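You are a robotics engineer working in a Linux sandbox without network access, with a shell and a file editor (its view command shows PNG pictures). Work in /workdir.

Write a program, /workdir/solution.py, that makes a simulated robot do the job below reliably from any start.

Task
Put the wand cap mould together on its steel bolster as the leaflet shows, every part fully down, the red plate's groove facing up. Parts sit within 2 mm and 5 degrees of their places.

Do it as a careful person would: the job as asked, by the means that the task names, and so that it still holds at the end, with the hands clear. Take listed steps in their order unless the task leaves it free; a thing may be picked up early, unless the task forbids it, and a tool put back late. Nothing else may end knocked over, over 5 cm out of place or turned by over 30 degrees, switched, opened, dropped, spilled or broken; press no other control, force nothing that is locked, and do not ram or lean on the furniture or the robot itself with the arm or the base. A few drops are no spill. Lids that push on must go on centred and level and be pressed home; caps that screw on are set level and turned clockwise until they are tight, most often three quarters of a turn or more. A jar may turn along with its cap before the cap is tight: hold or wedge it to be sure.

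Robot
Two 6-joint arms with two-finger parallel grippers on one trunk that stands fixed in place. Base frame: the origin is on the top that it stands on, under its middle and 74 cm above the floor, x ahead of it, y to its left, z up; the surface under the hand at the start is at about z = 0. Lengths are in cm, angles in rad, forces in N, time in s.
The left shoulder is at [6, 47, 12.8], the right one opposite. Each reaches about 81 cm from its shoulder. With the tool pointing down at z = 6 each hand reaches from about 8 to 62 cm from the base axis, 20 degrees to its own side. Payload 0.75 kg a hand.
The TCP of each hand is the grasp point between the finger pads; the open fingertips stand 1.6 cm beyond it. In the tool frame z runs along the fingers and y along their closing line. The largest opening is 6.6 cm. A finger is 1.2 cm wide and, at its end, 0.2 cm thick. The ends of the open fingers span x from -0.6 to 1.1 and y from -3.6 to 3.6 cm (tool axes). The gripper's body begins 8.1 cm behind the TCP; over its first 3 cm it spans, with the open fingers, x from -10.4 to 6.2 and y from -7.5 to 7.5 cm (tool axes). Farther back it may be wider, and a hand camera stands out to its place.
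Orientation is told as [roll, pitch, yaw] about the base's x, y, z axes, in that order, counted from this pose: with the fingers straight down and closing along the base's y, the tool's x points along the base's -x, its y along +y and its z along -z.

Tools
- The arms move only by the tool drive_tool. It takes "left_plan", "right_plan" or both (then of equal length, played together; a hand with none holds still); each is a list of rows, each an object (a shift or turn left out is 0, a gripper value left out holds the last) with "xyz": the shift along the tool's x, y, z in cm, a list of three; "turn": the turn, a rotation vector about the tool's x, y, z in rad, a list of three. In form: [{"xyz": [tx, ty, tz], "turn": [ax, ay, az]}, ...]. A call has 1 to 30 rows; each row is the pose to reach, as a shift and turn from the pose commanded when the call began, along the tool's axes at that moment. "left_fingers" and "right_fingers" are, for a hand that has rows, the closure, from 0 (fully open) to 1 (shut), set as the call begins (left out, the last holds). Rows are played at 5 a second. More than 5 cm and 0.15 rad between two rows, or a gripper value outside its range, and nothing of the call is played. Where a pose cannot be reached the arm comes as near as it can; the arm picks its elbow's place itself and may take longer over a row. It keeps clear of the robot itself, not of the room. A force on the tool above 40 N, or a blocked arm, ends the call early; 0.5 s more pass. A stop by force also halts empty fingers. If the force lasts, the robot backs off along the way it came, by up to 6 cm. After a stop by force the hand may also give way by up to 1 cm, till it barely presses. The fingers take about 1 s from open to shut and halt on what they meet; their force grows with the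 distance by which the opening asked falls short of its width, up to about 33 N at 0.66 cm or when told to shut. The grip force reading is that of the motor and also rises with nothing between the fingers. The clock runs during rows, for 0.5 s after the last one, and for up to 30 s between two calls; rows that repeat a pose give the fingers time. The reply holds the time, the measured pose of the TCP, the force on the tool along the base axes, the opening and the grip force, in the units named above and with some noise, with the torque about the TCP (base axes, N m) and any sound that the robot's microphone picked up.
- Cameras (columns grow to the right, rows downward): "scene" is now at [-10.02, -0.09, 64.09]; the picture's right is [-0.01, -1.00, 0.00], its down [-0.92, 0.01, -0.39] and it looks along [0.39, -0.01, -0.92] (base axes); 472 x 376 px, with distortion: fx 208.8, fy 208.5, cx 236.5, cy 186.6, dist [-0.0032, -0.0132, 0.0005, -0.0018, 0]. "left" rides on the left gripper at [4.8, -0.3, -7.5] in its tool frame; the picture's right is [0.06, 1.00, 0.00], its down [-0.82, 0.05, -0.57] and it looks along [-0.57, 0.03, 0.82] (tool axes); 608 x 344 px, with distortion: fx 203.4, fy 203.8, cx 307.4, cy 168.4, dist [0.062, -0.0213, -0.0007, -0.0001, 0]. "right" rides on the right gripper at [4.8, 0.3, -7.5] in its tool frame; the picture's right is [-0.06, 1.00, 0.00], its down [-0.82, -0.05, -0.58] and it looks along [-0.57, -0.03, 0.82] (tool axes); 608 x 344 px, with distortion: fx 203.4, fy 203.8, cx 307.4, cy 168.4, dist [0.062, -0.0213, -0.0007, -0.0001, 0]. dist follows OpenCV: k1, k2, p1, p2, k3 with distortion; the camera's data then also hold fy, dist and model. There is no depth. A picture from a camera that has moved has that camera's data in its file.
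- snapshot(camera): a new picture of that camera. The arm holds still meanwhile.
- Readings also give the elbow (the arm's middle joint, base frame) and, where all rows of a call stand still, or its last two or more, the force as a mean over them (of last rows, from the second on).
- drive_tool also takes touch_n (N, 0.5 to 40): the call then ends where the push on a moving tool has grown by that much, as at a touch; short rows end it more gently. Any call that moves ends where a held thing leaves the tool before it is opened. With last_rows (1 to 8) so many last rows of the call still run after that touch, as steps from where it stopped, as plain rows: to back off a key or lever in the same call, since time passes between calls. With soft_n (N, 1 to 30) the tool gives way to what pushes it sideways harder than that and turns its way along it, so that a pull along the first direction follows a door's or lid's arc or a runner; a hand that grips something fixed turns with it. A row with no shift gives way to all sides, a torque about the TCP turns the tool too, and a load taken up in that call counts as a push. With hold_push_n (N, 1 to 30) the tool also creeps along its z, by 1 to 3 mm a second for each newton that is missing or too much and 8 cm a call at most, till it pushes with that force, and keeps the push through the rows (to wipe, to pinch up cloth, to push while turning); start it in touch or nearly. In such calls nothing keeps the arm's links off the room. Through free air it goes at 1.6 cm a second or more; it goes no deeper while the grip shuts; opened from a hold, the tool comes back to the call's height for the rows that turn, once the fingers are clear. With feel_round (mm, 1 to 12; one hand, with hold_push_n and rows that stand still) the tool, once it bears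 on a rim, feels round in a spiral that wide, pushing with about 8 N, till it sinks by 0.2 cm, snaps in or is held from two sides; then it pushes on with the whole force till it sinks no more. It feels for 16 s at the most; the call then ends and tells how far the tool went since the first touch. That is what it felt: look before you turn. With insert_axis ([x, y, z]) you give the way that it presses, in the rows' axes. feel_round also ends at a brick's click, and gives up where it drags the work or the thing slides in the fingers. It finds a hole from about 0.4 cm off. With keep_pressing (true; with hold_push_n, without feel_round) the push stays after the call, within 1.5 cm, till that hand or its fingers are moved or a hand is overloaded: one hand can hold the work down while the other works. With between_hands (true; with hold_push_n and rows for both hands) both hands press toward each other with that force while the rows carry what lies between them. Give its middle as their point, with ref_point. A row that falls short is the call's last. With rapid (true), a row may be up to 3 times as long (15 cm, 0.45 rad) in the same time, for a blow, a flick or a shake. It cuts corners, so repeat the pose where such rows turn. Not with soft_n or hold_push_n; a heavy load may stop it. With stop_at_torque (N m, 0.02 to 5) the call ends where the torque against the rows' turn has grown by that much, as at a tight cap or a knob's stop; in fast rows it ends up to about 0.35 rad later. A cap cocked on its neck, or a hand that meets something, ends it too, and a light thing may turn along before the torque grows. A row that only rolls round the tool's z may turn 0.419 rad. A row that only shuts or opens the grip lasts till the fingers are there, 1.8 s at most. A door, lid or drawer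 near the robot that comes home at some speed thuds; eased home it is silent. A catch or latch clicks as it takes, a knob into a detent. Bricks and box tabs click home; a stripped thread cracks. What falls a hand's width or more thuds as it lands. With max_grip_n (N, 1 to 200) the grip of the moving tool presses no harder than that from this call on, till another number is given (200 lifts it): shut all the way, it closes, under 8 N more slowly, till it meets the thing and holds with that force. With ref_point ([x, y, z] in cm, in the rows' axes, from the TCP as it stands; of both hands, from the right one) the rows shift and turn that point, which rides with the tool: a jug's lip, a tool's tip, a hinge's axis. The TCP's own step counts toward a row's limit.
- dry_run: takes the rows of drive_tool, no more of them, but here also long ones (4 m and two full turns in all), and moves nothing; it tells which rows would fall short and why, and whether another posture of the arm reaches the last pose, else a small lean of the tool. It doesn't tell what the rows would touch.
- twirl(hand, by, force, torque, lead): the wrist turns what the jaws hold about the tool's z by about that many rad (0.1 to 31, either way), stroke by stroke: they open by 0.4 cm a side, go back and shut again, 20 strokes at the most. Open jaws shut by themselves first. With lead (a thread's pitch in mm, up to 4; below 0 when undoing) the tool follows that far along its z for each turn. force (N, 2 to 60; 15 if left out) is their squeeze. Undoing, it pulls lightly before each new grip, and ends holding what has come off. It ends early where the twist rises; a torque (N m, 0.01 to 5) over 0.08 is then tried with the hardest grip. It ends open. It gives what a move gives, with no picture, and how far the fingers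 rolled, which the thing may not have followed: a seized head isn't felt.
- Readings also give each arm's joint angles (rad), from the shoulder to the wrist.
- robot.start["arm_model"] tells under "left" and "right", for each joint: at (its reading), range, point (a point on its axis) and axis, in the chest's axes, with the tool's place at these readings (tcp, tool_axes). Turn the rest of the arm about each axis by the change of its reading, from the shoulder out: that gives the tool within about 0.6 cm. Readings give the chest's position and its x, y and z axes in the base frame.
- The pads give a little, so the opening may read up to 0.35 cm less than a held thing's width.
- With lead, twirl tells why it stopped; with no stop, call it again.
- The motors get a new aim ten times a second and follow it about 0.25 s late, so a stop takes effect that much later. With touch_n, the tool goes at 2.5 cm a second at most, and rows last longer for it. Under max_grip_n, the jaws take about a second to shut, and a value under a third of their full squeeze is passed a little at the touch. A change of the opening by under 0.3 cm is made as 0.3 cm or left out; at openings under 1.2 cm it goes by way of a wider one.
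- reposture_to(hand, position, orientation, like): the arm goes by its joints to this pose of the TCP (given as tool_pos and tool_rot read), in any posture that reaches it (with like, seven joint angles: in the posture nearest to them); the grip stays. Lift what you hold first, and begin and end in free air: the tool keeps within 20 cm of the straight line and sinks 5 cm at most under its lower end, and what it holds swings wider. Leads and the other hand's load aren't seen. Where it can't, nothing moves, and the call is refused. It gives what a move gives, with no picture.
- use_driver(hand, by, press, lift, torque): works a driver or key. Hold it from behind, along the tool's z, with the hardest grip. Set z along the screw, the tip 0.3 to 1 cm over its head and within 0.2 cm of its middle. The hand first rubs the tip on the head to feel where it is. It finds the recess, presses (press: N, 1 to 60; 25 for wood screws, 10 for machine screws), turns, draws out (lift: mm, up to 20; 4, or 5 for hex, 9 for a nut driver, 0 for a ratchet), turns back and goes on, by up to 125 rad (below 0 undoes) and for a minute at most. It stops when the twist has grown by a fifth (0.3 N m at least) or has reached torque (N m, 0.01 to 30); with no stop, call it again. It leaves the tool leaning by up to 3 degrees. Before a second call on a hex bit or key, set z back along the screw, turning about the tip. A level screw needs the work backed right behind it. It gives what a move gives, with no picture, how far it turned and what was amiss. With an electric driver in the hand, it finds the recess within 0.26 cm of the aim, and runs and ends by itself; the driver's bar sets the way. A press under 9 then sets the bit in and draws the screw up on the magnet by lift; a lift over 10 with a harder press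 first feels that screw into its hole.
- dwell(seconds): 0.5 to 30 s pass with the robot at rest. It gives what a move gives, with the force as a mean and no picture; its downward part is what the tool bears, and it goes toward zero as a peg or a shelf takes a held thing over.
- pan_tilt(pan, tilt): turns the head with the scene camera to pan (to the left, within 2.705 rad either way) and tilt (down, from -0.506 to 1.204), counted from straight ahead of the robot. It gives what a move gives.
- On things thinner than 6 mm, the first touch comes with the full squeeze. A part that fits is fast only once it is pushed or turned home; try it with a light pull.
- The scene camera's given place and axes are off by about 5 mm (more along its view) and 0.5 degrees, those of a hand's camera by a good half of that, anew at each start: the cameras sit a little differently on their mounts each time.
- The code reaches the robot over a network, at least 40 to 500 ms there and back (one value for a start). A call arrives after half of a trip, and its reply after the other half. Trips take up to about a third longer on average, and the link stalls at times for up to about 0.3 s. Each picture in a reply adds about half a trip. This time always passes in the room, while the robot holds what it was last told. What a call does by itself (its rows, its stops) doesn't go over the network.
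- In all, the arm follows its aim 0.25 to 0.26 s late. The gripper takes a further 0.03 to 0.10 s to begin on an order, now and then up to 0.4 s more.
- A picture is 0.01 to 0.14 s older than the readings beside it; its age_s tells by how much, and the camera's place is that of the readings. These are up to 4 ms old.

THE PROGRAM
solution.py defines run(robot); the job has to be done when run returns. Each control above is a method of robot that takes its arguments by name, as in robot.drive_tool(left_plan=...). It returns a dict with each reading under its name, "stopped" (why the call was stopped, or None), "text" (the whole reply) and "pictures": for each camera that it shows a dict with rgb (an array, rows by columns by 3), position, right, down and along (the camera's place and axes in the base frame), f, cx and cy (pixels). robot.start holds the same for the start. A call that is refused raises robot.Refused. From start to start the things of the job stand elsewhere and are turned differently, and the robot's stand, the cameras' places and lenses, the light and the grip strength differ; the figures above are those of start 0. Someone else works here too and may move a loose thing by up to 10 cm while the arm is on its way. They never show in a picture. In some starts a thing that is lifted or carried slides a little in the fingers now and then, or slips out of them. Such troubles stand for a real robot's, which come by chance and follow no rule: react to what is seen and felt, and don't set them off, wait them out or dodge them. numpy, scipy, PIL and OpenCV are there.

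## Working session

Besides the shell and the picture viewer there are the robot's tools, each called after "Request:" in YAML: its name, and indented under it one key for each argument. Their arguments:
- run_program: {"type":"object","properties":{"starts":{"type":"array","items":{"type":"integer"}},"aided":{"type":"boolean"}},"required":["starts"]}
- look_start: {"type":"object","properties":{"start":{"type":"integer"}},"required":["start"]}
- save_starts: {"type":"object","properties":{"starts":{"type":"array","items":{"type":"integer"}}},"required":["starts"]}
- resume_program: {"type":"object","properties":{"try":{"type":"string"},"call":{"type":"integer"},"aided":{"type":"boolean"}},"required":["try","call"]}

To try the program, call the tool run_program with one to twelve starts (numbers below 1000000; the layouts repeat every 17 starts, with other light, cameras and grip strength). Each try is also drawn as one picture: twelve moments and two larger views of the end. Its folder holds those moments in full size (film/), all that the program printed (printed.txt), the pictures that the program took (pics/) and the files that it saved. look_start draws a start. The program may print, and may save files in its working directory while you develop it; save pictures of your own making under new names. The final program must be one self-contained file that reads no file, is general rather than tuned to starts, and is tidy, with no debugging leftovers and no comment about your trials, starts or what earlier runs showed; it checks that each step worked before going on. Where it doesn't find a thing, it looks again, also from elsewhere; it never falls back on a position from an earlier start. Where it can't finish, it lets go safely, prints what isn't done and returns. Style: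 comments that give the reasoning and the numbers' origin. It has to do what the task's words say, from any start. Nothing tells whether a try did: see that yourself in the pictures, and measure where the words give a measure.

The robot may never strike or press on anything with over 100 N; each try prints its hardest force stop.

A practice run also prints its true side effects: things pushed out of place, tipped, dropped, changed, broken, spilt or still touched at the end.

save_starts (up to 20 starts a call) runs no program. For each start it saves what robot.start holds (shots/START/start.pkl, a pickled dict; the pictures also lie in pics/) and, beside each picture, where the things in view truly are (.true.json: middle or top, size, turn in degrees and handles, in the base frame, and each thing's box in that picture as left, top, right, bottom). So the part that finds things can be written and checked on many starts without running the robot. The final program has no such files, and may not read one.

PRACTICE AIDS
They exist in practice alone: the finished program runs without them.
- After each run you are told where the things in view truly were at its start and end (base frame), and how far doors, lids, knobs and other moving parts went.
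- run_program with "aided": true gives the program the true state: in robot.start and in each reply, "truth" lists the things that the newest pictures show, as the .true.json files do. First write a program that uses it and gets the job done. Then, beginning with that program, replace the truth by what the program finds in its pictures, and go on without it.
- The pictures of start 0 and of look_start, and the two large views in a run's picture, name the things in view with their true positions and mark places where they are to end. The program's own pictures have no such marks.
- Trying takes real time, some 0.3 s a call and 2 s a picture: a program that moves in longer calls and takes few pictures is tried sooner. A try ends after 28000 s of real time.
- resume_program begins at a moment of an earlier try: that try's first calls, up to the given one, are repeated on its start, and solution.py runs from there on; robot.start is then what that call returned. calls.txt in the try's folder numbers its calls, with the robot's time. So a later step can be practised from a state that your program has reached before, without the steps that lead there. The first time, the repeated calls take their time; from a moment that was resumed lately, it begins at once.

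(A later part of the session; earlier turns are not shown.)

```bash
cd /workdir && ls -la . src dev runs | head -120 && wc -l src/*.py
```

```text
.:
total 104
drwxr-xr-x  9 agent agent  4096 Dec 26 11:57 .
drwxr-xr-x 22 root  root   4096 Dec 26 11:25 ..
drwxr-xr-x  2 agent agent  4096 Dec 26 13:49 dev
drwxr-xr-x  2 agent agent  4096 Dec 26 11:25 pics
drwxr-xr-x 29 agent agent  4096 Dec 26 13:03 runs
drwxr-xr-x 19 agent agent  4096 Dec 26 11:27 shots
-rw-r--r--  1 agent agent 69496 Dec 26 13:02 solution.py
drwxr-xr-x  2 agent agent  4096 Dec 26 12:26 src
drwxr-xr-x  3 agent agent  4096 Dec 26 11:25 start0
drwxr-xr-x  2 agent agent  4096 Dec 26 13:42 view

dev:
total 204
drwxr-xr-x 2 agent agent 4096 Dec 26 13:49 .
drwxr-xr-x 9 agent agent 4096 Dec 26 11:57 ..
-rw-r--r-- 1 agent agent 2618 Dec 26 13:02 aid.py
-rw-r--r-- 1 agent agent  540 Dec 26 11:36 an1.py
-rw-r--r-- 1 agent agent 2109 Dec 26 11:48 an10.py
-rw-r--r-- 1 agent agent  325 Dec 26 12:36 an11.py
-rw-r--r-- 1 agent agent 1077 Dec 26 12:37 an12.py
-rw-r--r-- 1 agent agent 2981 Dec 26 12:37 an13.py
-rw-r--r-- 1 agent agent 1326 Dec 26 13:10 an14.py
-rw-r--r-- 1 agent agent  346 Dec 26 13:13 an15.py
-rw-r--r-- 1 agent agent 1092 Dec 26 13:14 an16.py
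-rw-r--r-- 1 agent agent 3595 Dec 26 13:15 an17.py
-rw-r--r-- 1 agent agent 1000 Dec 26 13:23 an18.py
-rw-r--r-- 1 agent agent 1599 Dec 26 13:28 an19.py
-rw-r--r-- 1 agent agent 1080 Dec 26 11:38 an2.py
-rw-r--r-- 1 agent agent 1223 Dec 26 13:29 an20.py
-rw-r--r-- 1 agent agent 1143 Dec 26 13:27 an21.py
-rw-r--r-- 1 agent agent  597 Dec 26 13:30 an22.py
-rw-r--r-- 1 agent agent 1273 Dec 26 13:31 an23.py
-rw-r--r-- 1 agent agent  524 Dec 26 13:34 an24.py
-rw-r--r-- 1 agent agent  444 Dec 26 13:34 an25.py
-rw-r--r-- 1 agent agent 1394 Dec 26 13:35 an26.py
-rw-r--r-- 1 agent agent 1911 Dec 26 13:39 an27.py
-rw-r--r-- 1 agent agent  787 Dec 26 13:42 an28.py
-rw-r--r-- 1 agent agent  568 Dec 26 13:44 an29.py
-rw-r--r-- 1 agent agent 1844 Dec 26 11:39 an3.py
-rw-r--r-- 1 agent agent  542 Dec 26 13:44 an30.py
-rw-r--r-- 1 agent agent 1671 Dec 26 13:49 an31.py
-rw-r--r-- 1 agent agent 1120 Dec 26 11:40 an4.py
-rw-r--r-- 1 agent agent  794 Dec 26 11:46 an5.py
-rw-r--r-- 1 agent agent  785 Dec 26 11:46 an6.py
-rw-r--r-- 1 agent agent 2766 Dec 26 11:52 an7.py
-rw-r--r-- 1 agent agent 1702 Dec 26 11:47 an8.py
-rw-r--r-- 1 agent agent 1772 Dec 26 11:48 an9.py
-rw-r--r-- 1 agent agent 3112 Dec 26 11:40 base.py
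-rw-r--r-- 1 agent agent  433 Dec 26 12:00 build.py
-rw-r--r-- 1 agent agent 1151 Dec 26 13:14 ds.py
-rw-r--r-- 1 agent agent 2748 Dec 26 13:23 lib.py
-rw-r--r-- 1 agent agent 3076 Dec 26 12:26 mock.py
-rw-r--r-- 1 agent agent  589 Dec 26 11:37 mont.py
-rw-r--r-- 1 agent agent  953 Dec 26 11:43 rec.py
-rw-r--r-- 1 agent agent 1790 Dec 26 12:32 show.py
-rw-r--r-- 1 agent agent 4793 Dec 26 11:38 vis0.py
-rw-r--r-- 1 agent agent 4542 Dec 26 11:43 x3.py
-rw-r--r-- 1 agent agent 5870 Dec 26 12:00 x4.py
-rw-r--r-- 1 agent agent 1235 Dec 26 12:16 x5.py
-rw-r--r-- 1 agent agent 1079 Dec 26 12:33 x6.py
-rw-r--r-- 1 agent agent   96 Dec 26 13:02 x7.py

runs:
total 116
drwxr-xr-x 29 agent agent 4096 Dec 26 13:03 .
drwxr-xr-x  9 agent agent 4096 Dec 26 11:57 ..
drwxr-xr-x  3 agent agent 4096 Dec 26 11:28 002_start1
drwxr-xr-x  4 agent agent 4096 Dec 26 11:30 003_start0
drwxr-xr-x  4 agent agent 4096 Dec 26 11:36 004_start0
drwxr-xr-x  4 agent agent 4096 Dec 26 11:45 005_start1
drwxr-xr-x  4 agent agent 4096 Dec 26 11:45 005_start14
drwxr-xr-x  4 agent agent 4096 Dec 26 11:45 005_start7
drwxr-xr-x  4 agent agent 4096 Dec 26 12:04 006_start0
drwxr-xr-x  4 agent agent 4096 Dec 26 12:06 007_start0
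drwxr-xr-x  4 agent agent 4096 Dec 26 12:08 008_start0
drwxr-xr-x  4 agent agent 4096 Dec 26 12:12 009_start0
drwxr-xr-x  4 agent agent 4096 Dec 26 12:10 009_start3
drwxr-xr-x  4 agent agent 4096 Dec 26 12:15 010_start0
drwxr-xr-x  4 agent agent 4096 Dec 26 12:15 010_start3
drwxr-xr-x  4 agent agent 4096 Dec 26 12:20 011_start0
drwxr-xr-x  4 agent agent 4096 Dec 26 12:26 012_start0
drwxr-xr-x  4 agent agent 4096 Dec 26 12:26 012_start1
drwxr-xr-x  4 agent agent 4096 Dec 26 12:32 013_start0
drwxr-xr-x  4 agent agent 4096 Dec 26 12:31 013_start1
drwxr-xr-x  4 agent agent 4096 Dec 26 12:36 014_start0
drwxr-xr-x  4 agent agent 4096 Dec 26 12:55 015_start1
drwxr-xr-x  4 agent agent 4096 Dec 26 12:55 015_start10
drwxr-xr-x  4 agent agent 4096 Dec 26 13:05 016_start22
drwxr-xr-x  4 agent agent 4096 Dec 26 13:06 016_start24
drwxr-xr-x  4 agent agent 4096 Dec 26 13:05 016_start26
drwxr-xr-x  4 agent agent 4096 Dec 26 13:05 016_start28
drwxr-xr-x  4 agent agent 4096 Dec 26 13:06 016_start29
drwxr-xr-x  4 agent agent 4096 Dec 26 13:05 016_start30

src:
total 116
drwxr-xr-x 2 agent agent  4096 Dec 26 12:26 .
drwxr-xr-x 9 agent agent  4096 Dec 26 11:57 ..
-rw-r--r-- 1 agent agent  2237 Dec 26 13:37 p0_head.py
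-rw-r--r-- 1 agent agent 12469 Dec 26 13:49 p1_shapes.py
-rw-r--r-- 1 agent agent 14443 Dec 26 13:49 p2_vision.py
-rw-r--r-- 1 agent agent 14063 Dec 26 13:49 p3_arm.py
-rw-r--r-- 1 agent agent  2685 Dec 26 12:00 p4_world.py
-rw-r--r-- 1 agent agent 10240 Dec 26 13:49 p5_plan.py
-rw-r--r-- 1 agent agent 18241 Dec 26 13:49 p6_find.py
-rw-r--r-- 1 agent agent 19140 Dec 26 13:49 p7_job.py
   86 src/p0_head.py
  237 src/p1_shapes.py
  263 src/p2_vision.py
  255 src/p3_arm.py
   51 src/p4_world.py
  187 src/p5_plan.py
  316 src/p6_find.py
  372 src/p7_job.py
 1767 total
```

```bash
cd /workdir && cat src/p0_head.py src/p1_shapes.py
```

```text
"""Assembles the wand cap mould on its bolster, in the order of the leaflet.

The arms' own readings are off by up to 1 cm and 6 degrees, while the parts fit within half a
millimetre.  So the program measures with the cameras: it fits the known shapes of the things to
the edges in its pictures, learns each arm's errors from these fits, and before every insertion
finds both the held part and its seat in one picture.  Lengths are in cm, angles in rad.
"""
import itertools
import math
from functools import cached_property

import cv2
import numpy as np
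from scipy.spatial import ConvexHull
from scipy.spatial.transform import Rotation

DEG = math.pi / 180


class Trouble(Exception):
    """A step did not work out; the caller looks again and decides how to go on."""


class NoWay(Trouble):
    """No clear way was found for an arm, which therefore has not moved."""


# ----------------------------------------------------------------------------------------------
# Rigid motions, as 4 x 4 matrices
# ----------------------------------------------------------------------------------------------

def frame(rotation, position=(0, 0, 0)):
    T = np.eye(4)
    T[:3, :3], T[:3, 3] = rotation, position
    return T


def shift(x=0.0, y=0.0, z=0.0):
    return frame(np.eye(3), (x, y, z))


def turn(axis, angle):
    i, j = {'x': (1, 2), 'y': (2, 0), 'z': (0, 1)}[axis]
    T = np.eye(4)
    T[i, i] = T[j, j] = math.cos(angle)
    T[j, i], T[i, j] = math.sin(angle), -math.sin(angle)
    return T


def lying_at(x, y, z, yaw):
    return shift(x, y, z) @ turn('z', yaw)


def inverse(T):
    return frame(T[:3, :3].T, -T[:3, :3].T @ T[:3, 3])


def moved(T, points):
    return np.asarray(points) @ T[:3, :3].T + T[:3, 3]


def motion(step):
    """The motion of a 6-vector: a shift, then a rotation vector."""
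    return frame(cv2.Rodrigues(np.array(step[3:], float))[0], step[:3])


def step_of(T):
    return np.r_[T[:3, 3], Rotation.from_matrix(T[:3, :3]).as_rotvec()]


def yaw_of(T):
    return math.atan2(T[1, 0], T[0, 0])


def tilt_of(T):
    return math.acos(np.clip(T[2, 2], -1, 1))


def length(v):
    return float(np.linalg.norm(v))


def unit(v):
    return v / (np.linalg.norm(v, axis=-1, keepdims=True) + 1e-12)


# ----------------------------------------------------------------------------------------------
# Shapes.  Each has its origin in the middle of its underside and z up, as it sits in the mould.
# The sizes were measured in close-up pictures of the hand cameras.
# ----------------------------------------------------------------------------------------------

class Solid:
    """A convex body, for telling what hides an edge and how near the hand comes to a thing."""

    def __init__(self, corners):
        self.corners = np.array(corners, float)
        self.hull = ConvexHull(self.corners)
        self.planes = np.unique(self.hull.equations.round(5), axis=0)
        self.middle = self.corners.mean(0)
        self.radius = np.linalg.norm(self.corners - self.middle, axis=1).max()

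    def heights(self, points):
        return points @ self.planes[:, :3].T + self.planes[:, 3]

    def distance(self, points):
        return self.heights(points).max(-1)

    def hides(self, eye, points, margin):
        """Which of the rays from the eye to the points pass through the body, grown by margin."""
        a, b = self.heights(eye) - margin, self.heights(points) - margin
        t = a / (a - b + 1e-12)
        enter = np.where(a > 0, np.where(b > 0, 2, t), 0).max(1)
        leave = np.where((a <= 0) & (b > 0), t, 1).min(1)
        return enter < leave

    def skin(self, pitch):
        """Points on the surface, about pitch apart."""
        points = [self.corners]
        for a, b, c in self.corners[self.hull.simplices]:
            n = int(max(length(a - b), length(b - c), length(c - a)) / pitch * 1.5) + 1
            points.append([(a * i + b * j + c * (n - i - j)) / n
                           for i in range(n + 1) for j in range(n + 1 - i)])
        points = np.vstack(points)
        cells = np.unique(np.round(points / pitch), axis=0, return_index=True)[1]
        return np.vstack([self.corners, points[cells]])


def block(xs, ys, zs):
    return Solid(list(itertools.product(xs, ys, zs)))


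def drum(profile):
    angles = np.arange(16) * math.pi / 8
    return Solid([(r * math.cos(a), r * math.sin(a), z) for r, z in profile for a in angles])


def line(a, b, pitch=0.3):
    """Edge points as rows of position and direction."""
    a, b = np.array(a, float), np.array(b, float)
    n = max(2, round(length(b - a) / pitch))
    return np.c_[a + np.outer((np.arange(n) + 0.5) / n, b - a), np.tile(unit(b - a), (n, 1))]


def circle(x, y, z, r, n=24):
    c, s = np.cos(np.arange(n) * 2 * math.pi / n), np.sin(np.arange(n) * 2 * math.pi / n)
    return np.c_[x + r * c, y + r * s, np.full(n, z), -s, c, np.zeros(n)]


class Slab:
    """A plate or block with holes (x, y, radius of the visible rim, its depth under the top)."""
    round, sunk = False, 0.0

    def __init__(self, name, tone, size, holes=(), mass=0.0, hold=0.0, rails=()):
        self.name, self.tone, self.mass, self.hold = name, tone, mass, hold
        x, y, self.height = size[0] / 2, size[1] / 2, size[2]
        self.width = size[1]
        self.solids = [block((-x, x), (-y, y), (0, self.height))] + [block((-x, x), ys, (0, RAIL_TOP)) for ys in rails]
        self.skin = self.solids[0].skin(0.9)
        self.parts = [(self, np.eye(4), [])]        # all edges lie in the top, so it hides none of them
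        corners = [(-x, -y, self.height), (x, -y, self.height), (x, y, self.height), (-x, y, self.height)]
        self.outline = np.vstack([line(corners[i - 1], corners[i]) for i in range(4)]
                                 + [circle(u, v, self.height - d, r, 16) for u, v, r, d in holes])
        round_about = np.array([(u, v) for u in (-1, -0.6, -0.2, 0.2, 0.6, 1) for v in (-1, -0.5, 0, 0.5, 1)
                                if max(abs(u), abs(v)) == 1])
        self.face, self.outer = (np.c_[round_about * (x + d, y + d), np.full(len(round_about), self.height)] for d in (-0.8, 0.9))

    def edges(self, eye):
        return self.outline


class Turned:
    """A turned part: its outer profile as convex pieces of (radius, height), and its sharp rims.
    A rounded shoulder shows only where it forms the outline.  face is a radius at which its top
    shows its tone; tilts are the ways in which it can rest, in degrees; plain is how well the
    edges of a picture usually agree with its own."""
    round = True

    def __init__(self, name, tone, pieces, rims, face, tilts, plain, mass, hold, shoulder=None, sunk=0.0):
        self.name, self.tone, self.plain, self.mass, self.hold, self.sunk = name, tone, plain, mass, hold, sunk
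        self.width = 2 * max(r for r, z in pieces[-1])
        self.height = pieces[-1][-1][1]
        self.radius = max(r for piece in pieces for r, z in piece)
        self.solids = [drum(piece) for piece in pieces]
        self.skin = np.vstack([solid.skin(0.6) for solid in self.solids])
        self.parts = [(self, np.eye(4), [(solid, np.eye(4)) for solid in self.solids])]
        self.rims = np.vstack([circle(0, 0, z, r, 20 + 4 * round(3 * r)) for r, z in rims])
        self.shoulder = circle(0, 0, shoulder[1], shoulder[0], 32) if shoulder else np.zeros((0, 6))
        self.walls = [(r0, z0, z1) for piece in pieces for (r0, z0), (r1, z1) in zip(piece, piece[1:]) if r0 == r1]
        self.face = circle(0, 0, self.height, face, 12)[:, :3]
        self.rests = [list(self.attitudes(tilt * DEG)) for tilt in tilts]

    def attitudes(self, tilt):
        """Poses at this tilt, in all directions, with the middle over the origin and the lowest
        point at z = 0; each with that lowest point."""
        pose = turn('y', tilt) @ shift(z=-self.height / 2)
        corners = moved(pose, np.vstack([solid.corners for solid in self.solids]))
        foot = corners[corners[:, 2] < corners[:, 2].min() + 0.1].mean(0)
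        count = 1 + int(math.sin(tilt) * max(16, 4.5 * self.height))
        for yaw in np.arange(count) * 2 * math.pi / count:
            lift = lying_at(0, 0, -corners[:, 2].min(), yaw)
            yield lift @ pose, moved(lift, foot)

    def edges(self, eye):
        """The rims, and the lines along which the walls turn away from the eye."""
        rim = self.shoulder[:, :2]
        found, away = [self.rims, self.shoulder[((eye[:2] - rim) * rim).sum(1) < 0]], math.hypot(eye[0], eye[1])
        for r, z0, z1 in self.walls:
            if away > 1.3 * r:
                pitch = 0.15 * length(eye) / away       # foreshortened walls get fewer points
                for side in (-1, 1):
                    a = math.atan2(eye[1], eye[0]) + side * math.acos(r / away)
                    x, y = r * math.cos(a), r * math.sin(a)
                    found.append(line((x, y, z0), (x, y, z1), pitch))
        return np.vstack(found)


class Stack:
    """Shapes that are fitted as one: parts lists each with its place and with what may hide it."""

    def __init__(self, placed):
        self.parts = [(shape, place, [(solid, where) for other, where in placed for solid in other.solids
                                      if where is not place or shape.round]) for shape, place in placed]


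POSTS, CORES = (-6.8, 6.8), (-3.9, -1.3, 1.3, 3.9)      # the holes along the mould's middle line
POCKETS = [(x, y) for y in (3.0, -3.6) for x in (-10.8, -5.6, -0.4, 4.8)]
POCKET_FLOOR, RAIL_TOP = 0.6, 1.6                       # in the rack, and on the plates' board


def row(xs, radius, depth=0.1):
    return [(x, 0, radius, depth) for x in xs]


# A tone is a surface's brightness, red against green and blue against green, as logarithms and
# less those of the mat; so taken, they hardly change with the light or the camera.
STEEL, BRASS, BLACK = (0.35, 0.42, 0.14), (-0.1, 0.6, -0.5), (-0.55, 0.36, 0.2)
BOLSTER = Slab('bolster', (0.1, 0.43, 0.18), (19, 8.4, 2.4), row(POSTS, 0.85) + row(CORES, 1.05))
GOLD = Slab('gold plate', (-0.1, 0.68, -0.83), (16.6, 5.4, 1.0), row(POSTS, 0.66) + row(CORES, 0.84), 0.2, 0.95)
SILVER = Slab('silver plate', STEEL, (16.6, 5.4, 2.2), row(POSTS, 0.89) + row(CORES, 0.87), 0.4, 1.4)
RED = Slab('red plate', (-0.7, 1.62, 0.03), (16.6, 5.4, 1.0), row(POSTS, 0.66), 0.2, 0.95)
BLUE = Slab('blue plate', (-0.42, -0.26, 0.69), (16.6, 5.4, 1.4), row(POSTS, 0.66) + row([0], 0.57), 0.3, 1.05)
RACK = Slab('rack', (0.68, 0.48, 0.09), (29, 13, 1.4),
            [(x, y, 1.06 if y < 0 else 0.95, 0) for x, y in POCKETS] + [(10.1, -3.6, 0.62, 0)])
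BOARD = Slab('board', (0.0, 0.8, -0.25), (33, 18, 0.8), rails=[(-5.9, -4.9), (4.9, 5.9)])
LEAFLET = Slab('leaflet', (0.6, 0.47, 0.12), (42, 29.7, 0.3))
PIN = Turned('core pin', STEEL, [[(1, 0), (1, 1.55)], [(0.8, 1.55), (0.8, 4.3), (0.62, 4.5)]],
             [(1, 0.05), (1, 1.55), (0.8, 1.56), (0.8, 4.3), (0.62, 4.5)], 0.35, (0, 94.5), 0.6, 0.08, 3.3)
PILLAR = Turned('guide pillar', STEEL, [[(0.8, 0), (0.8, 1.45)], [(0.6, 1.45), (0.6, 6.5), (0.39, 7)]],
                [(0.8, 0.05), (0.8, 1.45), (0.6, 1.46), (0.39, 7)], 0.2, (0, 92.3), 0.56, 0.07, 5.3, shoulder=(0.6, 6.5))
BUSH = Turned('guide bush', BRASS, [[(0.85, 0), (0.85, 2.14)]],
              [(0.63, 0.01), (0.85, 0.05), (0.85, 2.13), (0.63, 2.13)], 0.74, (0, 90), 0.76, 0.02, 1.8, sunk=2.2)
SPRUE = Turned('sprue bush', BLACK, [[(0.5, 0), (0.5, 1.3)], [(1.18, 1.3), (1.18, 2.75)]],
               [(0.5, 0.01), (1.18, 1.3), (1.18, 2.73)], 0.85, (0, 90, 180), 0.8, 0.06, 2.25)
RING = Turned('locating ring', STEEL, [[(2.36, 0), (2.36, 1.17)]],
              [(2.36, 0.05), (2.35, 1.15), (1.24, 1.15)], 1.8, (0, 16, 32), 0.76, 0.1, 1.0)
KIT = {PILLAR: 2, PIN: 4, GOLD: 1, SILVER: 1, BUSH: 2, RED: 1, BLUE: 1, SPRUE: 1, RING: 1}


class Thing:
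    """One thing in the room, with its pose in the base frame; sure once a hand camera has seen it."""

    def __init__(self, shape, pose, sure=True):
        self.shape, self.pose, self.sure = shape, pose, sure

    def middle(self):
        return moved(self.pose, (0, 0, self.shape.height / 2))

    def bodies(self):
        return [(solid, self.pose) for solid in self.shape.solids]


# The gripper in the tool frame, from the robot's description and from pictures of the fingers.
# A finger's y counts outward from its pad.
OPEN = 6.6
TIP = 1.6
FINGER_TIP = [(0.98, 0.02, 1.6), (-0.11, 0.02, 1.68), (0.96, 0.23, 1.44), (-0.11, 0.23, 1.68),
              (1.95, 0.55, -3.6), (1.95, 2.39, -3.53), (-1.84, 0.5, -3.17), (-1.84, 2.39, -3.2)]
FINGER_ROOT = [(x, y, z) for y in (0.65, 2.8) for x, z in
               ((1.95, -3.6), (2.6, -4.3), (2.9, -5.2), (2.2, -8.1), (-2.7, -8.1), (-2.6, -5.33), (-1.84, -3.2))]
FINGERS = {side: [Solid(np.array(piece) * (1, side, 1)) for piece in (FINGER_TIP, FINGER_ROOT)] for side in (-1, 1)}
PALM = [block((-2.9, 2.4), (-7.5, 7.5), (-11, -8.1)),           # the fingers' rail
        block((2.4, 6.3), (-2.3, 2.3), (-11, -7.2)),            # the hand camera
        block((-10.4, -2.9), (-2.4, 2.4), (-14, -8.3)),         # the housing opposite to it
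        block((-3.5, 3.5), (-3.5, 3.5), (-24, -11))]            # the hand, up to the wrist
FINGER_SKIN = np.vstack([FINGERS[1][0].skin(0.35), FINGERS[1][1].skin(0.8)])
PALM_SKIN = np.vstack([solid.skin(1.1) for solid in PALM])


class FingerEdges:
    """The edges of the open fingers that stand out against the table in the hand's own camera."""
    LINES = [((0.99, 0.29, 1.29), (1.75, 1.96, -2.54)), ((0.43, 0.02, 1.68), (-0.01, 0.02, 1.68)),
             ((-0.2, 0.04, 1.44), (-1.84, 0.5, -3.17)), ((-1.84, 0.5, -3.17), (-2.51, 0.68, -5.11))]

    def __init__(self):
        self.parts = [(self, np.eye(4), [])]

    def edges(self, eye):
        ends = np.array(self.LINES) + (0, OPEN / 2, 0)
        return np.vstack([line(*(pair * (1, side, 1)), 0.15) for pair in ends for side in (-1, 1)])


def finger_bodies(tool, opening):
    return [(solid, tool @ shift(y=side * opening / 2)) for side in FINGERS for solid in FINGERS[side]]


def finger_skin(opening):
    one = FINGER_SKIN + (0, opening / 2, 0)
    return np.vstack([one, one * (1, -1, 1)])


def clearance(points, bodies):
    """The least distance from the points to the bodies, counted up to 5 cm."""
    least = 5.0
    low, high = points.min(0), points.max(0)
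    for solid, pose in bodies:
        middle = moved(pose, solid.middle)
        if length(middle - np.clip(middle, low, high)) - solid.radius < least:
            near = points[((points - middle) ** 2).sum(1) < (solid.radius + max(least, 0)) ** 2]
            if len(near):
                least = min(least, solid.distance(moved(inverse(pose), near)).min())
    return least
```

```bash
cd /workdir && cat src/p2_vision.py
```

```text
# ----------------------------------------------------------------------------------------------
# Fitting shapes to the edges in a picture
# ----------------------------------------------------------------------------------------------

BORDER = 60         # the widest search, in pixels


def edge_directions(image):
    gx, gy = cv2.Sobel(image, -1, 1, 0) / 8, cv2.Sobel(image, -1, 0, 1) / 8
    field = np.dstack([(gx * gx - gy * gy).sum(2), 2 * (gx * gy).sum(2)])
    return field / (np.linalg.norm(field, axis=2, keepdims=True) + 0.03 ** 2)


def doubled(normals):
    """Directions as doubled angles, so that an edge counts the same whichever side is lighter."""
    return np.stack([normals[..., 0] ** 2 - normals[..., 1] ** 2, 2 * normals.prod(-1)], -1).astype(np.float32)


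def camera_pose(picture):
    axes = np.c_[picture['right'], picture['down'], picture['along']]
    return frame(Rotation.from_matrix(axes).as_matrix(), picture['position'])


class View:
    """A picture with its camera, and the fingers that stand in it."""

    def __init__(self, picture, pose, fingers=()):
        self.picture, self.rgb, self.pose, self.fingers = picture, picture['rgb'], pose, list(fingers)
        self.size = np.array(self.rgb.shape[1::-1])
        self.focus = np.array([picture['f'], picture.get('fy', picture['f'])])
        self.centre = np.array([picture['cx'], picture['cy']])
        self.lens = np.array(picture.get('dist', np.zeros(5)), float)
        self.explained = np.zeros(self.rgb.shape[:2], np.float32)       # 1 along the edges of known things

    @cached_property
    def log(self):
        """In logarithms an edge is as strong in the shade as in the light; the 25 keeps grain down."""
        return cv2.GaussianBlur(np.log(self.rgb.astype(np.float32) + 25), (0, 0), 0.7)

    @cached_property
    def directions(self):
        """Per pixel, the direction of the edge there as a doubled angle, weighted by its clarity."""
        return edge_directions(self.log)

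    @cached_property
    def soft_directions(self):
        return np.pad(cv2.GaussianBlur(self.directions, (0, 0), 1.3), ((BORDER, BORDER), (BORDER, BORDER), (0, 0)))

    @cached_property
    def tones(self):
        """The tone of each pixel.  The mat is told by its green."""
        L = np.log(cv2.GaussianBlur(self.rgb.astype(np.float32), (0, 0), 0.7) + 5)
        tones = np.dstack([L.mean(2), L[..., 0] - L[..., 1], L[..., 2] - L[..., 1]])
        green = (tones[..., 0] > 3.5) & (tones[..., 1] < -0.25) & (np.abs(tones[..., 2] + 0.22) < 0.2)
        return tones - (np.median(tones[green], axis=0) if green.mean() > 0.01 else np.float32([4.7, -0.46, -0.17]))

    def likeness(self, tone):
        """How like the tone each pixel is, from 0 to 1.  Strong colours scatter more."""
        scatter = np.float32([0.4] + [0.08 + 0.2 * math.hypot(tone[1] - 0.44, tone[2] - 0.14)] * 2)
        return np.exp(-0.5 * (((self.tones - np.float32(tone)) / scatter) ** 2).sum(2))

    def silhouette(self, bodies):
        mask = np.zeros(self.rgb.shape[:2], np.uint8)
        for solid, pose in bodies:
            corners = moved(pose, solid.corners)
            if moved(inverse(self.pose), corners)[:, 2].min() > 1:
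                cv2.fillConvexPoly(mask, cv2.convexHull(self.pixels(corners).round().astype(np.int32)), 1)
        return mask > 0

    def pixels(self, points):
        P = moved(inverse(self.pose), points)
        depth = np.maximum(P[..., 2], 1e-3)
        x, y = P[..., 0] / depth, P[..., 1] / depth
        k1, k2, p1, p2, k3 = self.lens
        r = np.minimum(x * x + y * y, 3.3)      # beyond the picture's corners the polynomial folds back
        return np.stack([x * k + 2 * p1 * x * y + p2 * (r + 2 * x * x),
                         y * k + 2 * p2 * x * y + p1 * (r + 2 * y * y)], -1) * self.focus + self.centre

    def ground(self, pixels, height):
        """The points at the given height that the pixels show."""
        flat = ((np.array(pixels, float) - self.centre) / self.focus).reshape(-1, 1, 2)
        flat = cv2.undistortPoints(flat, np.eye(3), self.lens).reshape(-1, 2)
        rays = np.c_[flat, np.ones(len(flat))] @ self.pose[:3, :3].T
        return self.pose[:3, 3] + rays * ((height - self.pose[2, 3]) / np.minimum(rays[:, 2:], -1e-3))

    def inside(self, pixels):
        return ((pixels > 3) & (pixels < self.size - 4)).all(-1)

    def sample(self, image, pixels):
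        grid = pixels.reshape(-1, pixels.shape[-2], 2).astype(np.float32)
        values = cv2.remap(image, grid, None, cv2.INTER_LINEAR, borderMode=cv2.BORDER_REPLICATE)
        return values.reshape(pixels.shape[:-1] + image.shape[2:])

    def visible(self, points, others, own=()):
        """Which points are in the picture and hidden neither by their own thing nor by another."""
        seen, eye = self.inside(self.pixels(points)), self.pose[:3, 3]
        middle = points.mean(0)
        way, wide = middle - eye, np.linalg.norm(points - middle, axis=1).max()
        for bodies, margin in ((own, -0.03), (others, 0.08), (self.fingers, 0.12)):
            for solid, pose in bodies:
                centre = moved(pose, solid.middle) - eye
                if seen.any() and length(centre - way * min(1, max(0, centre @ way / (way @ way)))) < solid.radius + wide + 0.2:
                    back = inverse(pose)
                    seen[seen] = ~solid.hides(moved(back, eye), moved(back, points[seen]), margin)
        return seen

    def edges(self, shape, pose, others):
        """The shape's edge points that this view can see, in the shape's own frame."""
        found = []
        for part, place, own in shape.parts:
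            edges = part.edges(moved(inverse(pose @ place), self.pose[:3, 3]))
            edges = np.c_[moved(place, edges[:, :3]), edges[:, 3:] @ place[:3, :3].T]
            own = [(solid, pose @ where) for solid, where in own]
            found.append(edges[self.visible(moved(pose, edges[:, :3]), others, own)])
        return np.vstack(found)

    def trace(self, edges, pose, offsets=0):
        """Where edge points fall in the picture, and the unit normals of the edges there."""
        at = self.pixels(moved(pose, edges[:, :3]) + offsets)
        along = unit(self.pixels(moved(pose, edges[:, :3] + 0.01 * edges[:, 3:]) + offsets) - at)
        return at, along[..., ::-1] * (1, -1)

    def nearest_edges(self, at, normals, reach):
        """Along each normal: how far the likeliest edge is, and how clear it is (0 to 1)."""
        steps = np.arange(-reach - 1, reach + 1.01, 0.5)
        points = at[:, None] + steps[:, None] * normals[:, None]
        along = normals[:, None, ::-1] * (1, -1)
        profile = sum(self.sample(self.log, points + k * along) for k in (-1, 0, 1)) / 3
        slope = np.linalg.norm(profile[:, 2:] - profile[:, :-2], axis=2)
        peak = (slope[:, 1:-1] >= slope[:, :-2]) & (slope[:, 1:-1] > slope[:, 2:])
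        merit = peak * np.sqrt(slope[:, 1:-1]) * np.exp(-0.85 * (steps[2:-2] / reach) ** 2)
        best, rows = merit.argmax(1), np.arange(len(at))
        a, b, c = (slope[rows, best + k] for k in range(3))
        distance = steps[best + 2] + 0.25 * (a - c) / np.minimum(a - 2 * b + c, -1e-6)
        return distance, np.clip(b / 0.08, 0, 1) * peak.any(1)

    def best_shift(self, at, normals, reach):
        """The shift of the picture, up to reach pixels, at which most edge points find an edge."""
        total, n = 0, 2 * reach + 1
        for (x, y), direction in zip(np.round(at).astype(int) + BORDER - reach, doubled(normals)):
            total = total + self.soft_directions[y:y + n, x:x + n] @ direction
        y, x = np.unravel_index(total.argmax(), total.shape)
        return total.max() / (len(at) + 20), np.array([x, y]) - reach

    def knots(self):
        """Pixels round which edges run in all directions, as they do round a small part."""
        field = self.directions * (1 - cv2.dilate(self.silhouette(self.fingers).astype(np.uint8), np.ones((9, 9))))[..., None]
        mixed = cv2.GaussianBlur(np.linalg.norm(field, axis=2), (0, 0), 6) - np.linalg.norm(cv2.GaussianBlur(field, (0, 0), 6), axis=2)
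        return np.argwhere((mixed == cv2.dilate(mixed, np.ones((17, 17)))) & (mixed > 0.33))[:, ::-1]

    def agreement(self, shape, pose, others):
        """How well the picture's edges run along those of a turned part: weighted sums, and their
        weights, for its two ends and two sides.  Rims within its outline are faint and count less."""
        edges = self.edges(shape, pose, others)
        if len(edges) < 25:
            return np.zeros((2, 4))
        eye = moved(inverse(pose), self.pose[:3, 3])
        within = np.any([solid.hides(eye, 2 * edges[:, :3] - eye, -0.07) for solid in shape.solids], axis=0)
        at, normals = self.trace(edges, pose)
        foot, top = self.pixels(moved(pose, [(0, 0, 0), (0, 0, shape.height)]))
        outward = normals * np.sign(((at - (foot + top) / 2) * normals).sum(1, keepdims=True))
        quarters = np.round((np.arctan2(*outward.T) - math.atan2(*(top - foot))) / (math.pi / 2)).astype(int) % 4
        at = at[None] + self.best_shift(at, normals, 4)[1]
        weights = np.where(within, 0.3, 1) * (1 - self.sample(self.explained, at)[0])
        agree = (self.sample(self.directions, at)[0] * doubled(normals)).sum(1)
        return np.array([np.bincount(quarters, weights * agree, 4), np.bincount(quarters, weights, 4)])


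class Fit:
    """A pose found in pictures.  support is the share of the visible edge points that lie on an
    edge; information is the inverse covariance that the pictures alone give the pose."""

    def __init__(self, pose, support=0.0, count=0, information=np.zeros((6, 6))):
        self.pose, self.support, self.count, self.information = pose, support, count, information


# Edge points scatter by 0.3 px, but neighbours share their errors: each is counted as 1 px.
def pull(targets, pose, expected, stiffness, tolerance):
    """Moves the pose till its edge points lie on their targets, tied to the expected pose."""
    for _ in range(3):
        information, force = np.zeros((6, 6)), np.zeros(6)
        for view, points, goals, normals, weights in targets:
            at = view.pixels(moved(pose, points))
            misses = ((goals - at) * normals).sum(1)
            nudged = view.pixels(moved(pose, points + 1e-3 * np.eye(3)[:, None]))
            slopes = ((nudged - at) * normals).sum(2).T / 1e-3
            J = np.c_[slopes, np.cross(points, slopes)]
            w = weights / (1 + (misses / tolerance) ** 2)
            information += J.T @ (J * w[:, None])
            force += J.T @ (w * misses)
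        force += stiffness @ step_of(inverse(pose) @ expected)
        pose = pose @ motion(np.linalg.solve(information + stiffness, force))
    return pose, information


def spread(deviations, about=np.eye(4)):
    """The stiffness that ties a pose to its expectation, from the standard deviations of its
    shifts along, and turns about, the axes of a frame within the shape."""
    back = about[:3, :3].T
    lever = np.block([[back, back @ np.cross(np.eye(3), about[:3, 3]).T], [np.zeros((3, 3)), back]])
    return lever.T @ np.diag(np.array(deviations, float) ** -2) @ lever


def fit(views, shape, expected, stiffness, others=(), reaches=(4, 3, 2, 1.5), start=None):
    """Fits the shape to the edges within reach of where it is expected."""
    pose = expected if start is None else start
    result = Fit(pose)
    for k, reach in enumerate(reaches):
        if k < 3:
            seen = [(view, view.edges(shape, pose, others)) for view in views]
            seen = [(view, edges) for view, edges in seen if len(edges) >= 8]
        if not seen:
            return Fit(expected)
        targets = []
        for view, edges in seen:
            at, normals = view.trace(edges, pose)
            distance, clarity = view.nearest_edges(at, normals, reach)
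            targets.append((view, edges[:, :3], at + distance[:, None] * normals, normals, clarity))
        pose, information = pull(targets, pose, expected, stiffness, reach / 3)
        hits = np.concatenate([clarity * (np.abs(((goals - view.pixels(moved(pose, points))) * normals).sum(1)) < 0.8)
                               for view, points, goals, normals, clarity in targets])
        result = Fit(pose, hits.mean(), len(hits), information)
    return result


def search(view, shape, expected, stiffness, others, reach, variants=(np.eye(4),)):
    """Like fit, for a shape that may be up to reach pixels from where it is expected."""
    best = None
    for variant in variants:
        pose = expected @ variant
        edges = view.edges(shape, pose, others)
        if len(edges) >= 8:
            at, normals = view.trace(edges, pose)
            score, offset = view.best_shift(at, normals, reach)
            if best is None or score > best[0]:
                best = score, pose, (view, edges[:, :3], at + offset, normals, np.ones(len(at)))
    if best is None:
        return Fit(expected)
    start = pull([best[2]], best[1], expected, stiffness, 1e3)[0]
    return fit([view], shape, expected, stiffness, others, (6, 4, 3, 2, 1.5) if reach > 20 else (4, 3, 2, 1.5), start)


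def scan(view, shape, likeness, attitude, yaws):
    """The place and yaw, anywhere on the table, at which a slab best matches in colour and edges."""
    places = np.array(list(itertools.product(np.arange(2, 66, 0.5), np.arange(-58, 58, 0.5), [0])))

    def colour(points, places):
        return view.sample(likeness, view.pixels(points + places[:, None])).mean(1)

    near = cv2.dilate(cv2.blur(likeness, (3, 3)), np.ones((13, 13), np.uint8))
    middles = view.sample(near, view.pixels(moved(attitude, (0, 0, shape.height)) + places[:, None]))[:, 0]
    places = places[middles >= 0.5 * middles.max()]
    best = 0.0, np.eye(4)
    for pose in (turn('z', yaw) @ attitude for yaw in yaws):
        colours = colour(moved(pose, shape.face), places) - 0.7 * colour(moved(pose, shape.outer), places)
        few = np.argsort(-colours)[:150]
        at, normals = view.trace(shape.outline[::len(shape.outline) // 90], pose, places[few, None])
        scores = colours[few] + (view.sample(view.soft_directions, at + BORDER) * doubled(normals)).sum(2).mean(1)
        best = max(best, (scores.max(), shift(*places[few[scores.argmax()]]) @ pose), key=lambda option: option[0])
    return best
```

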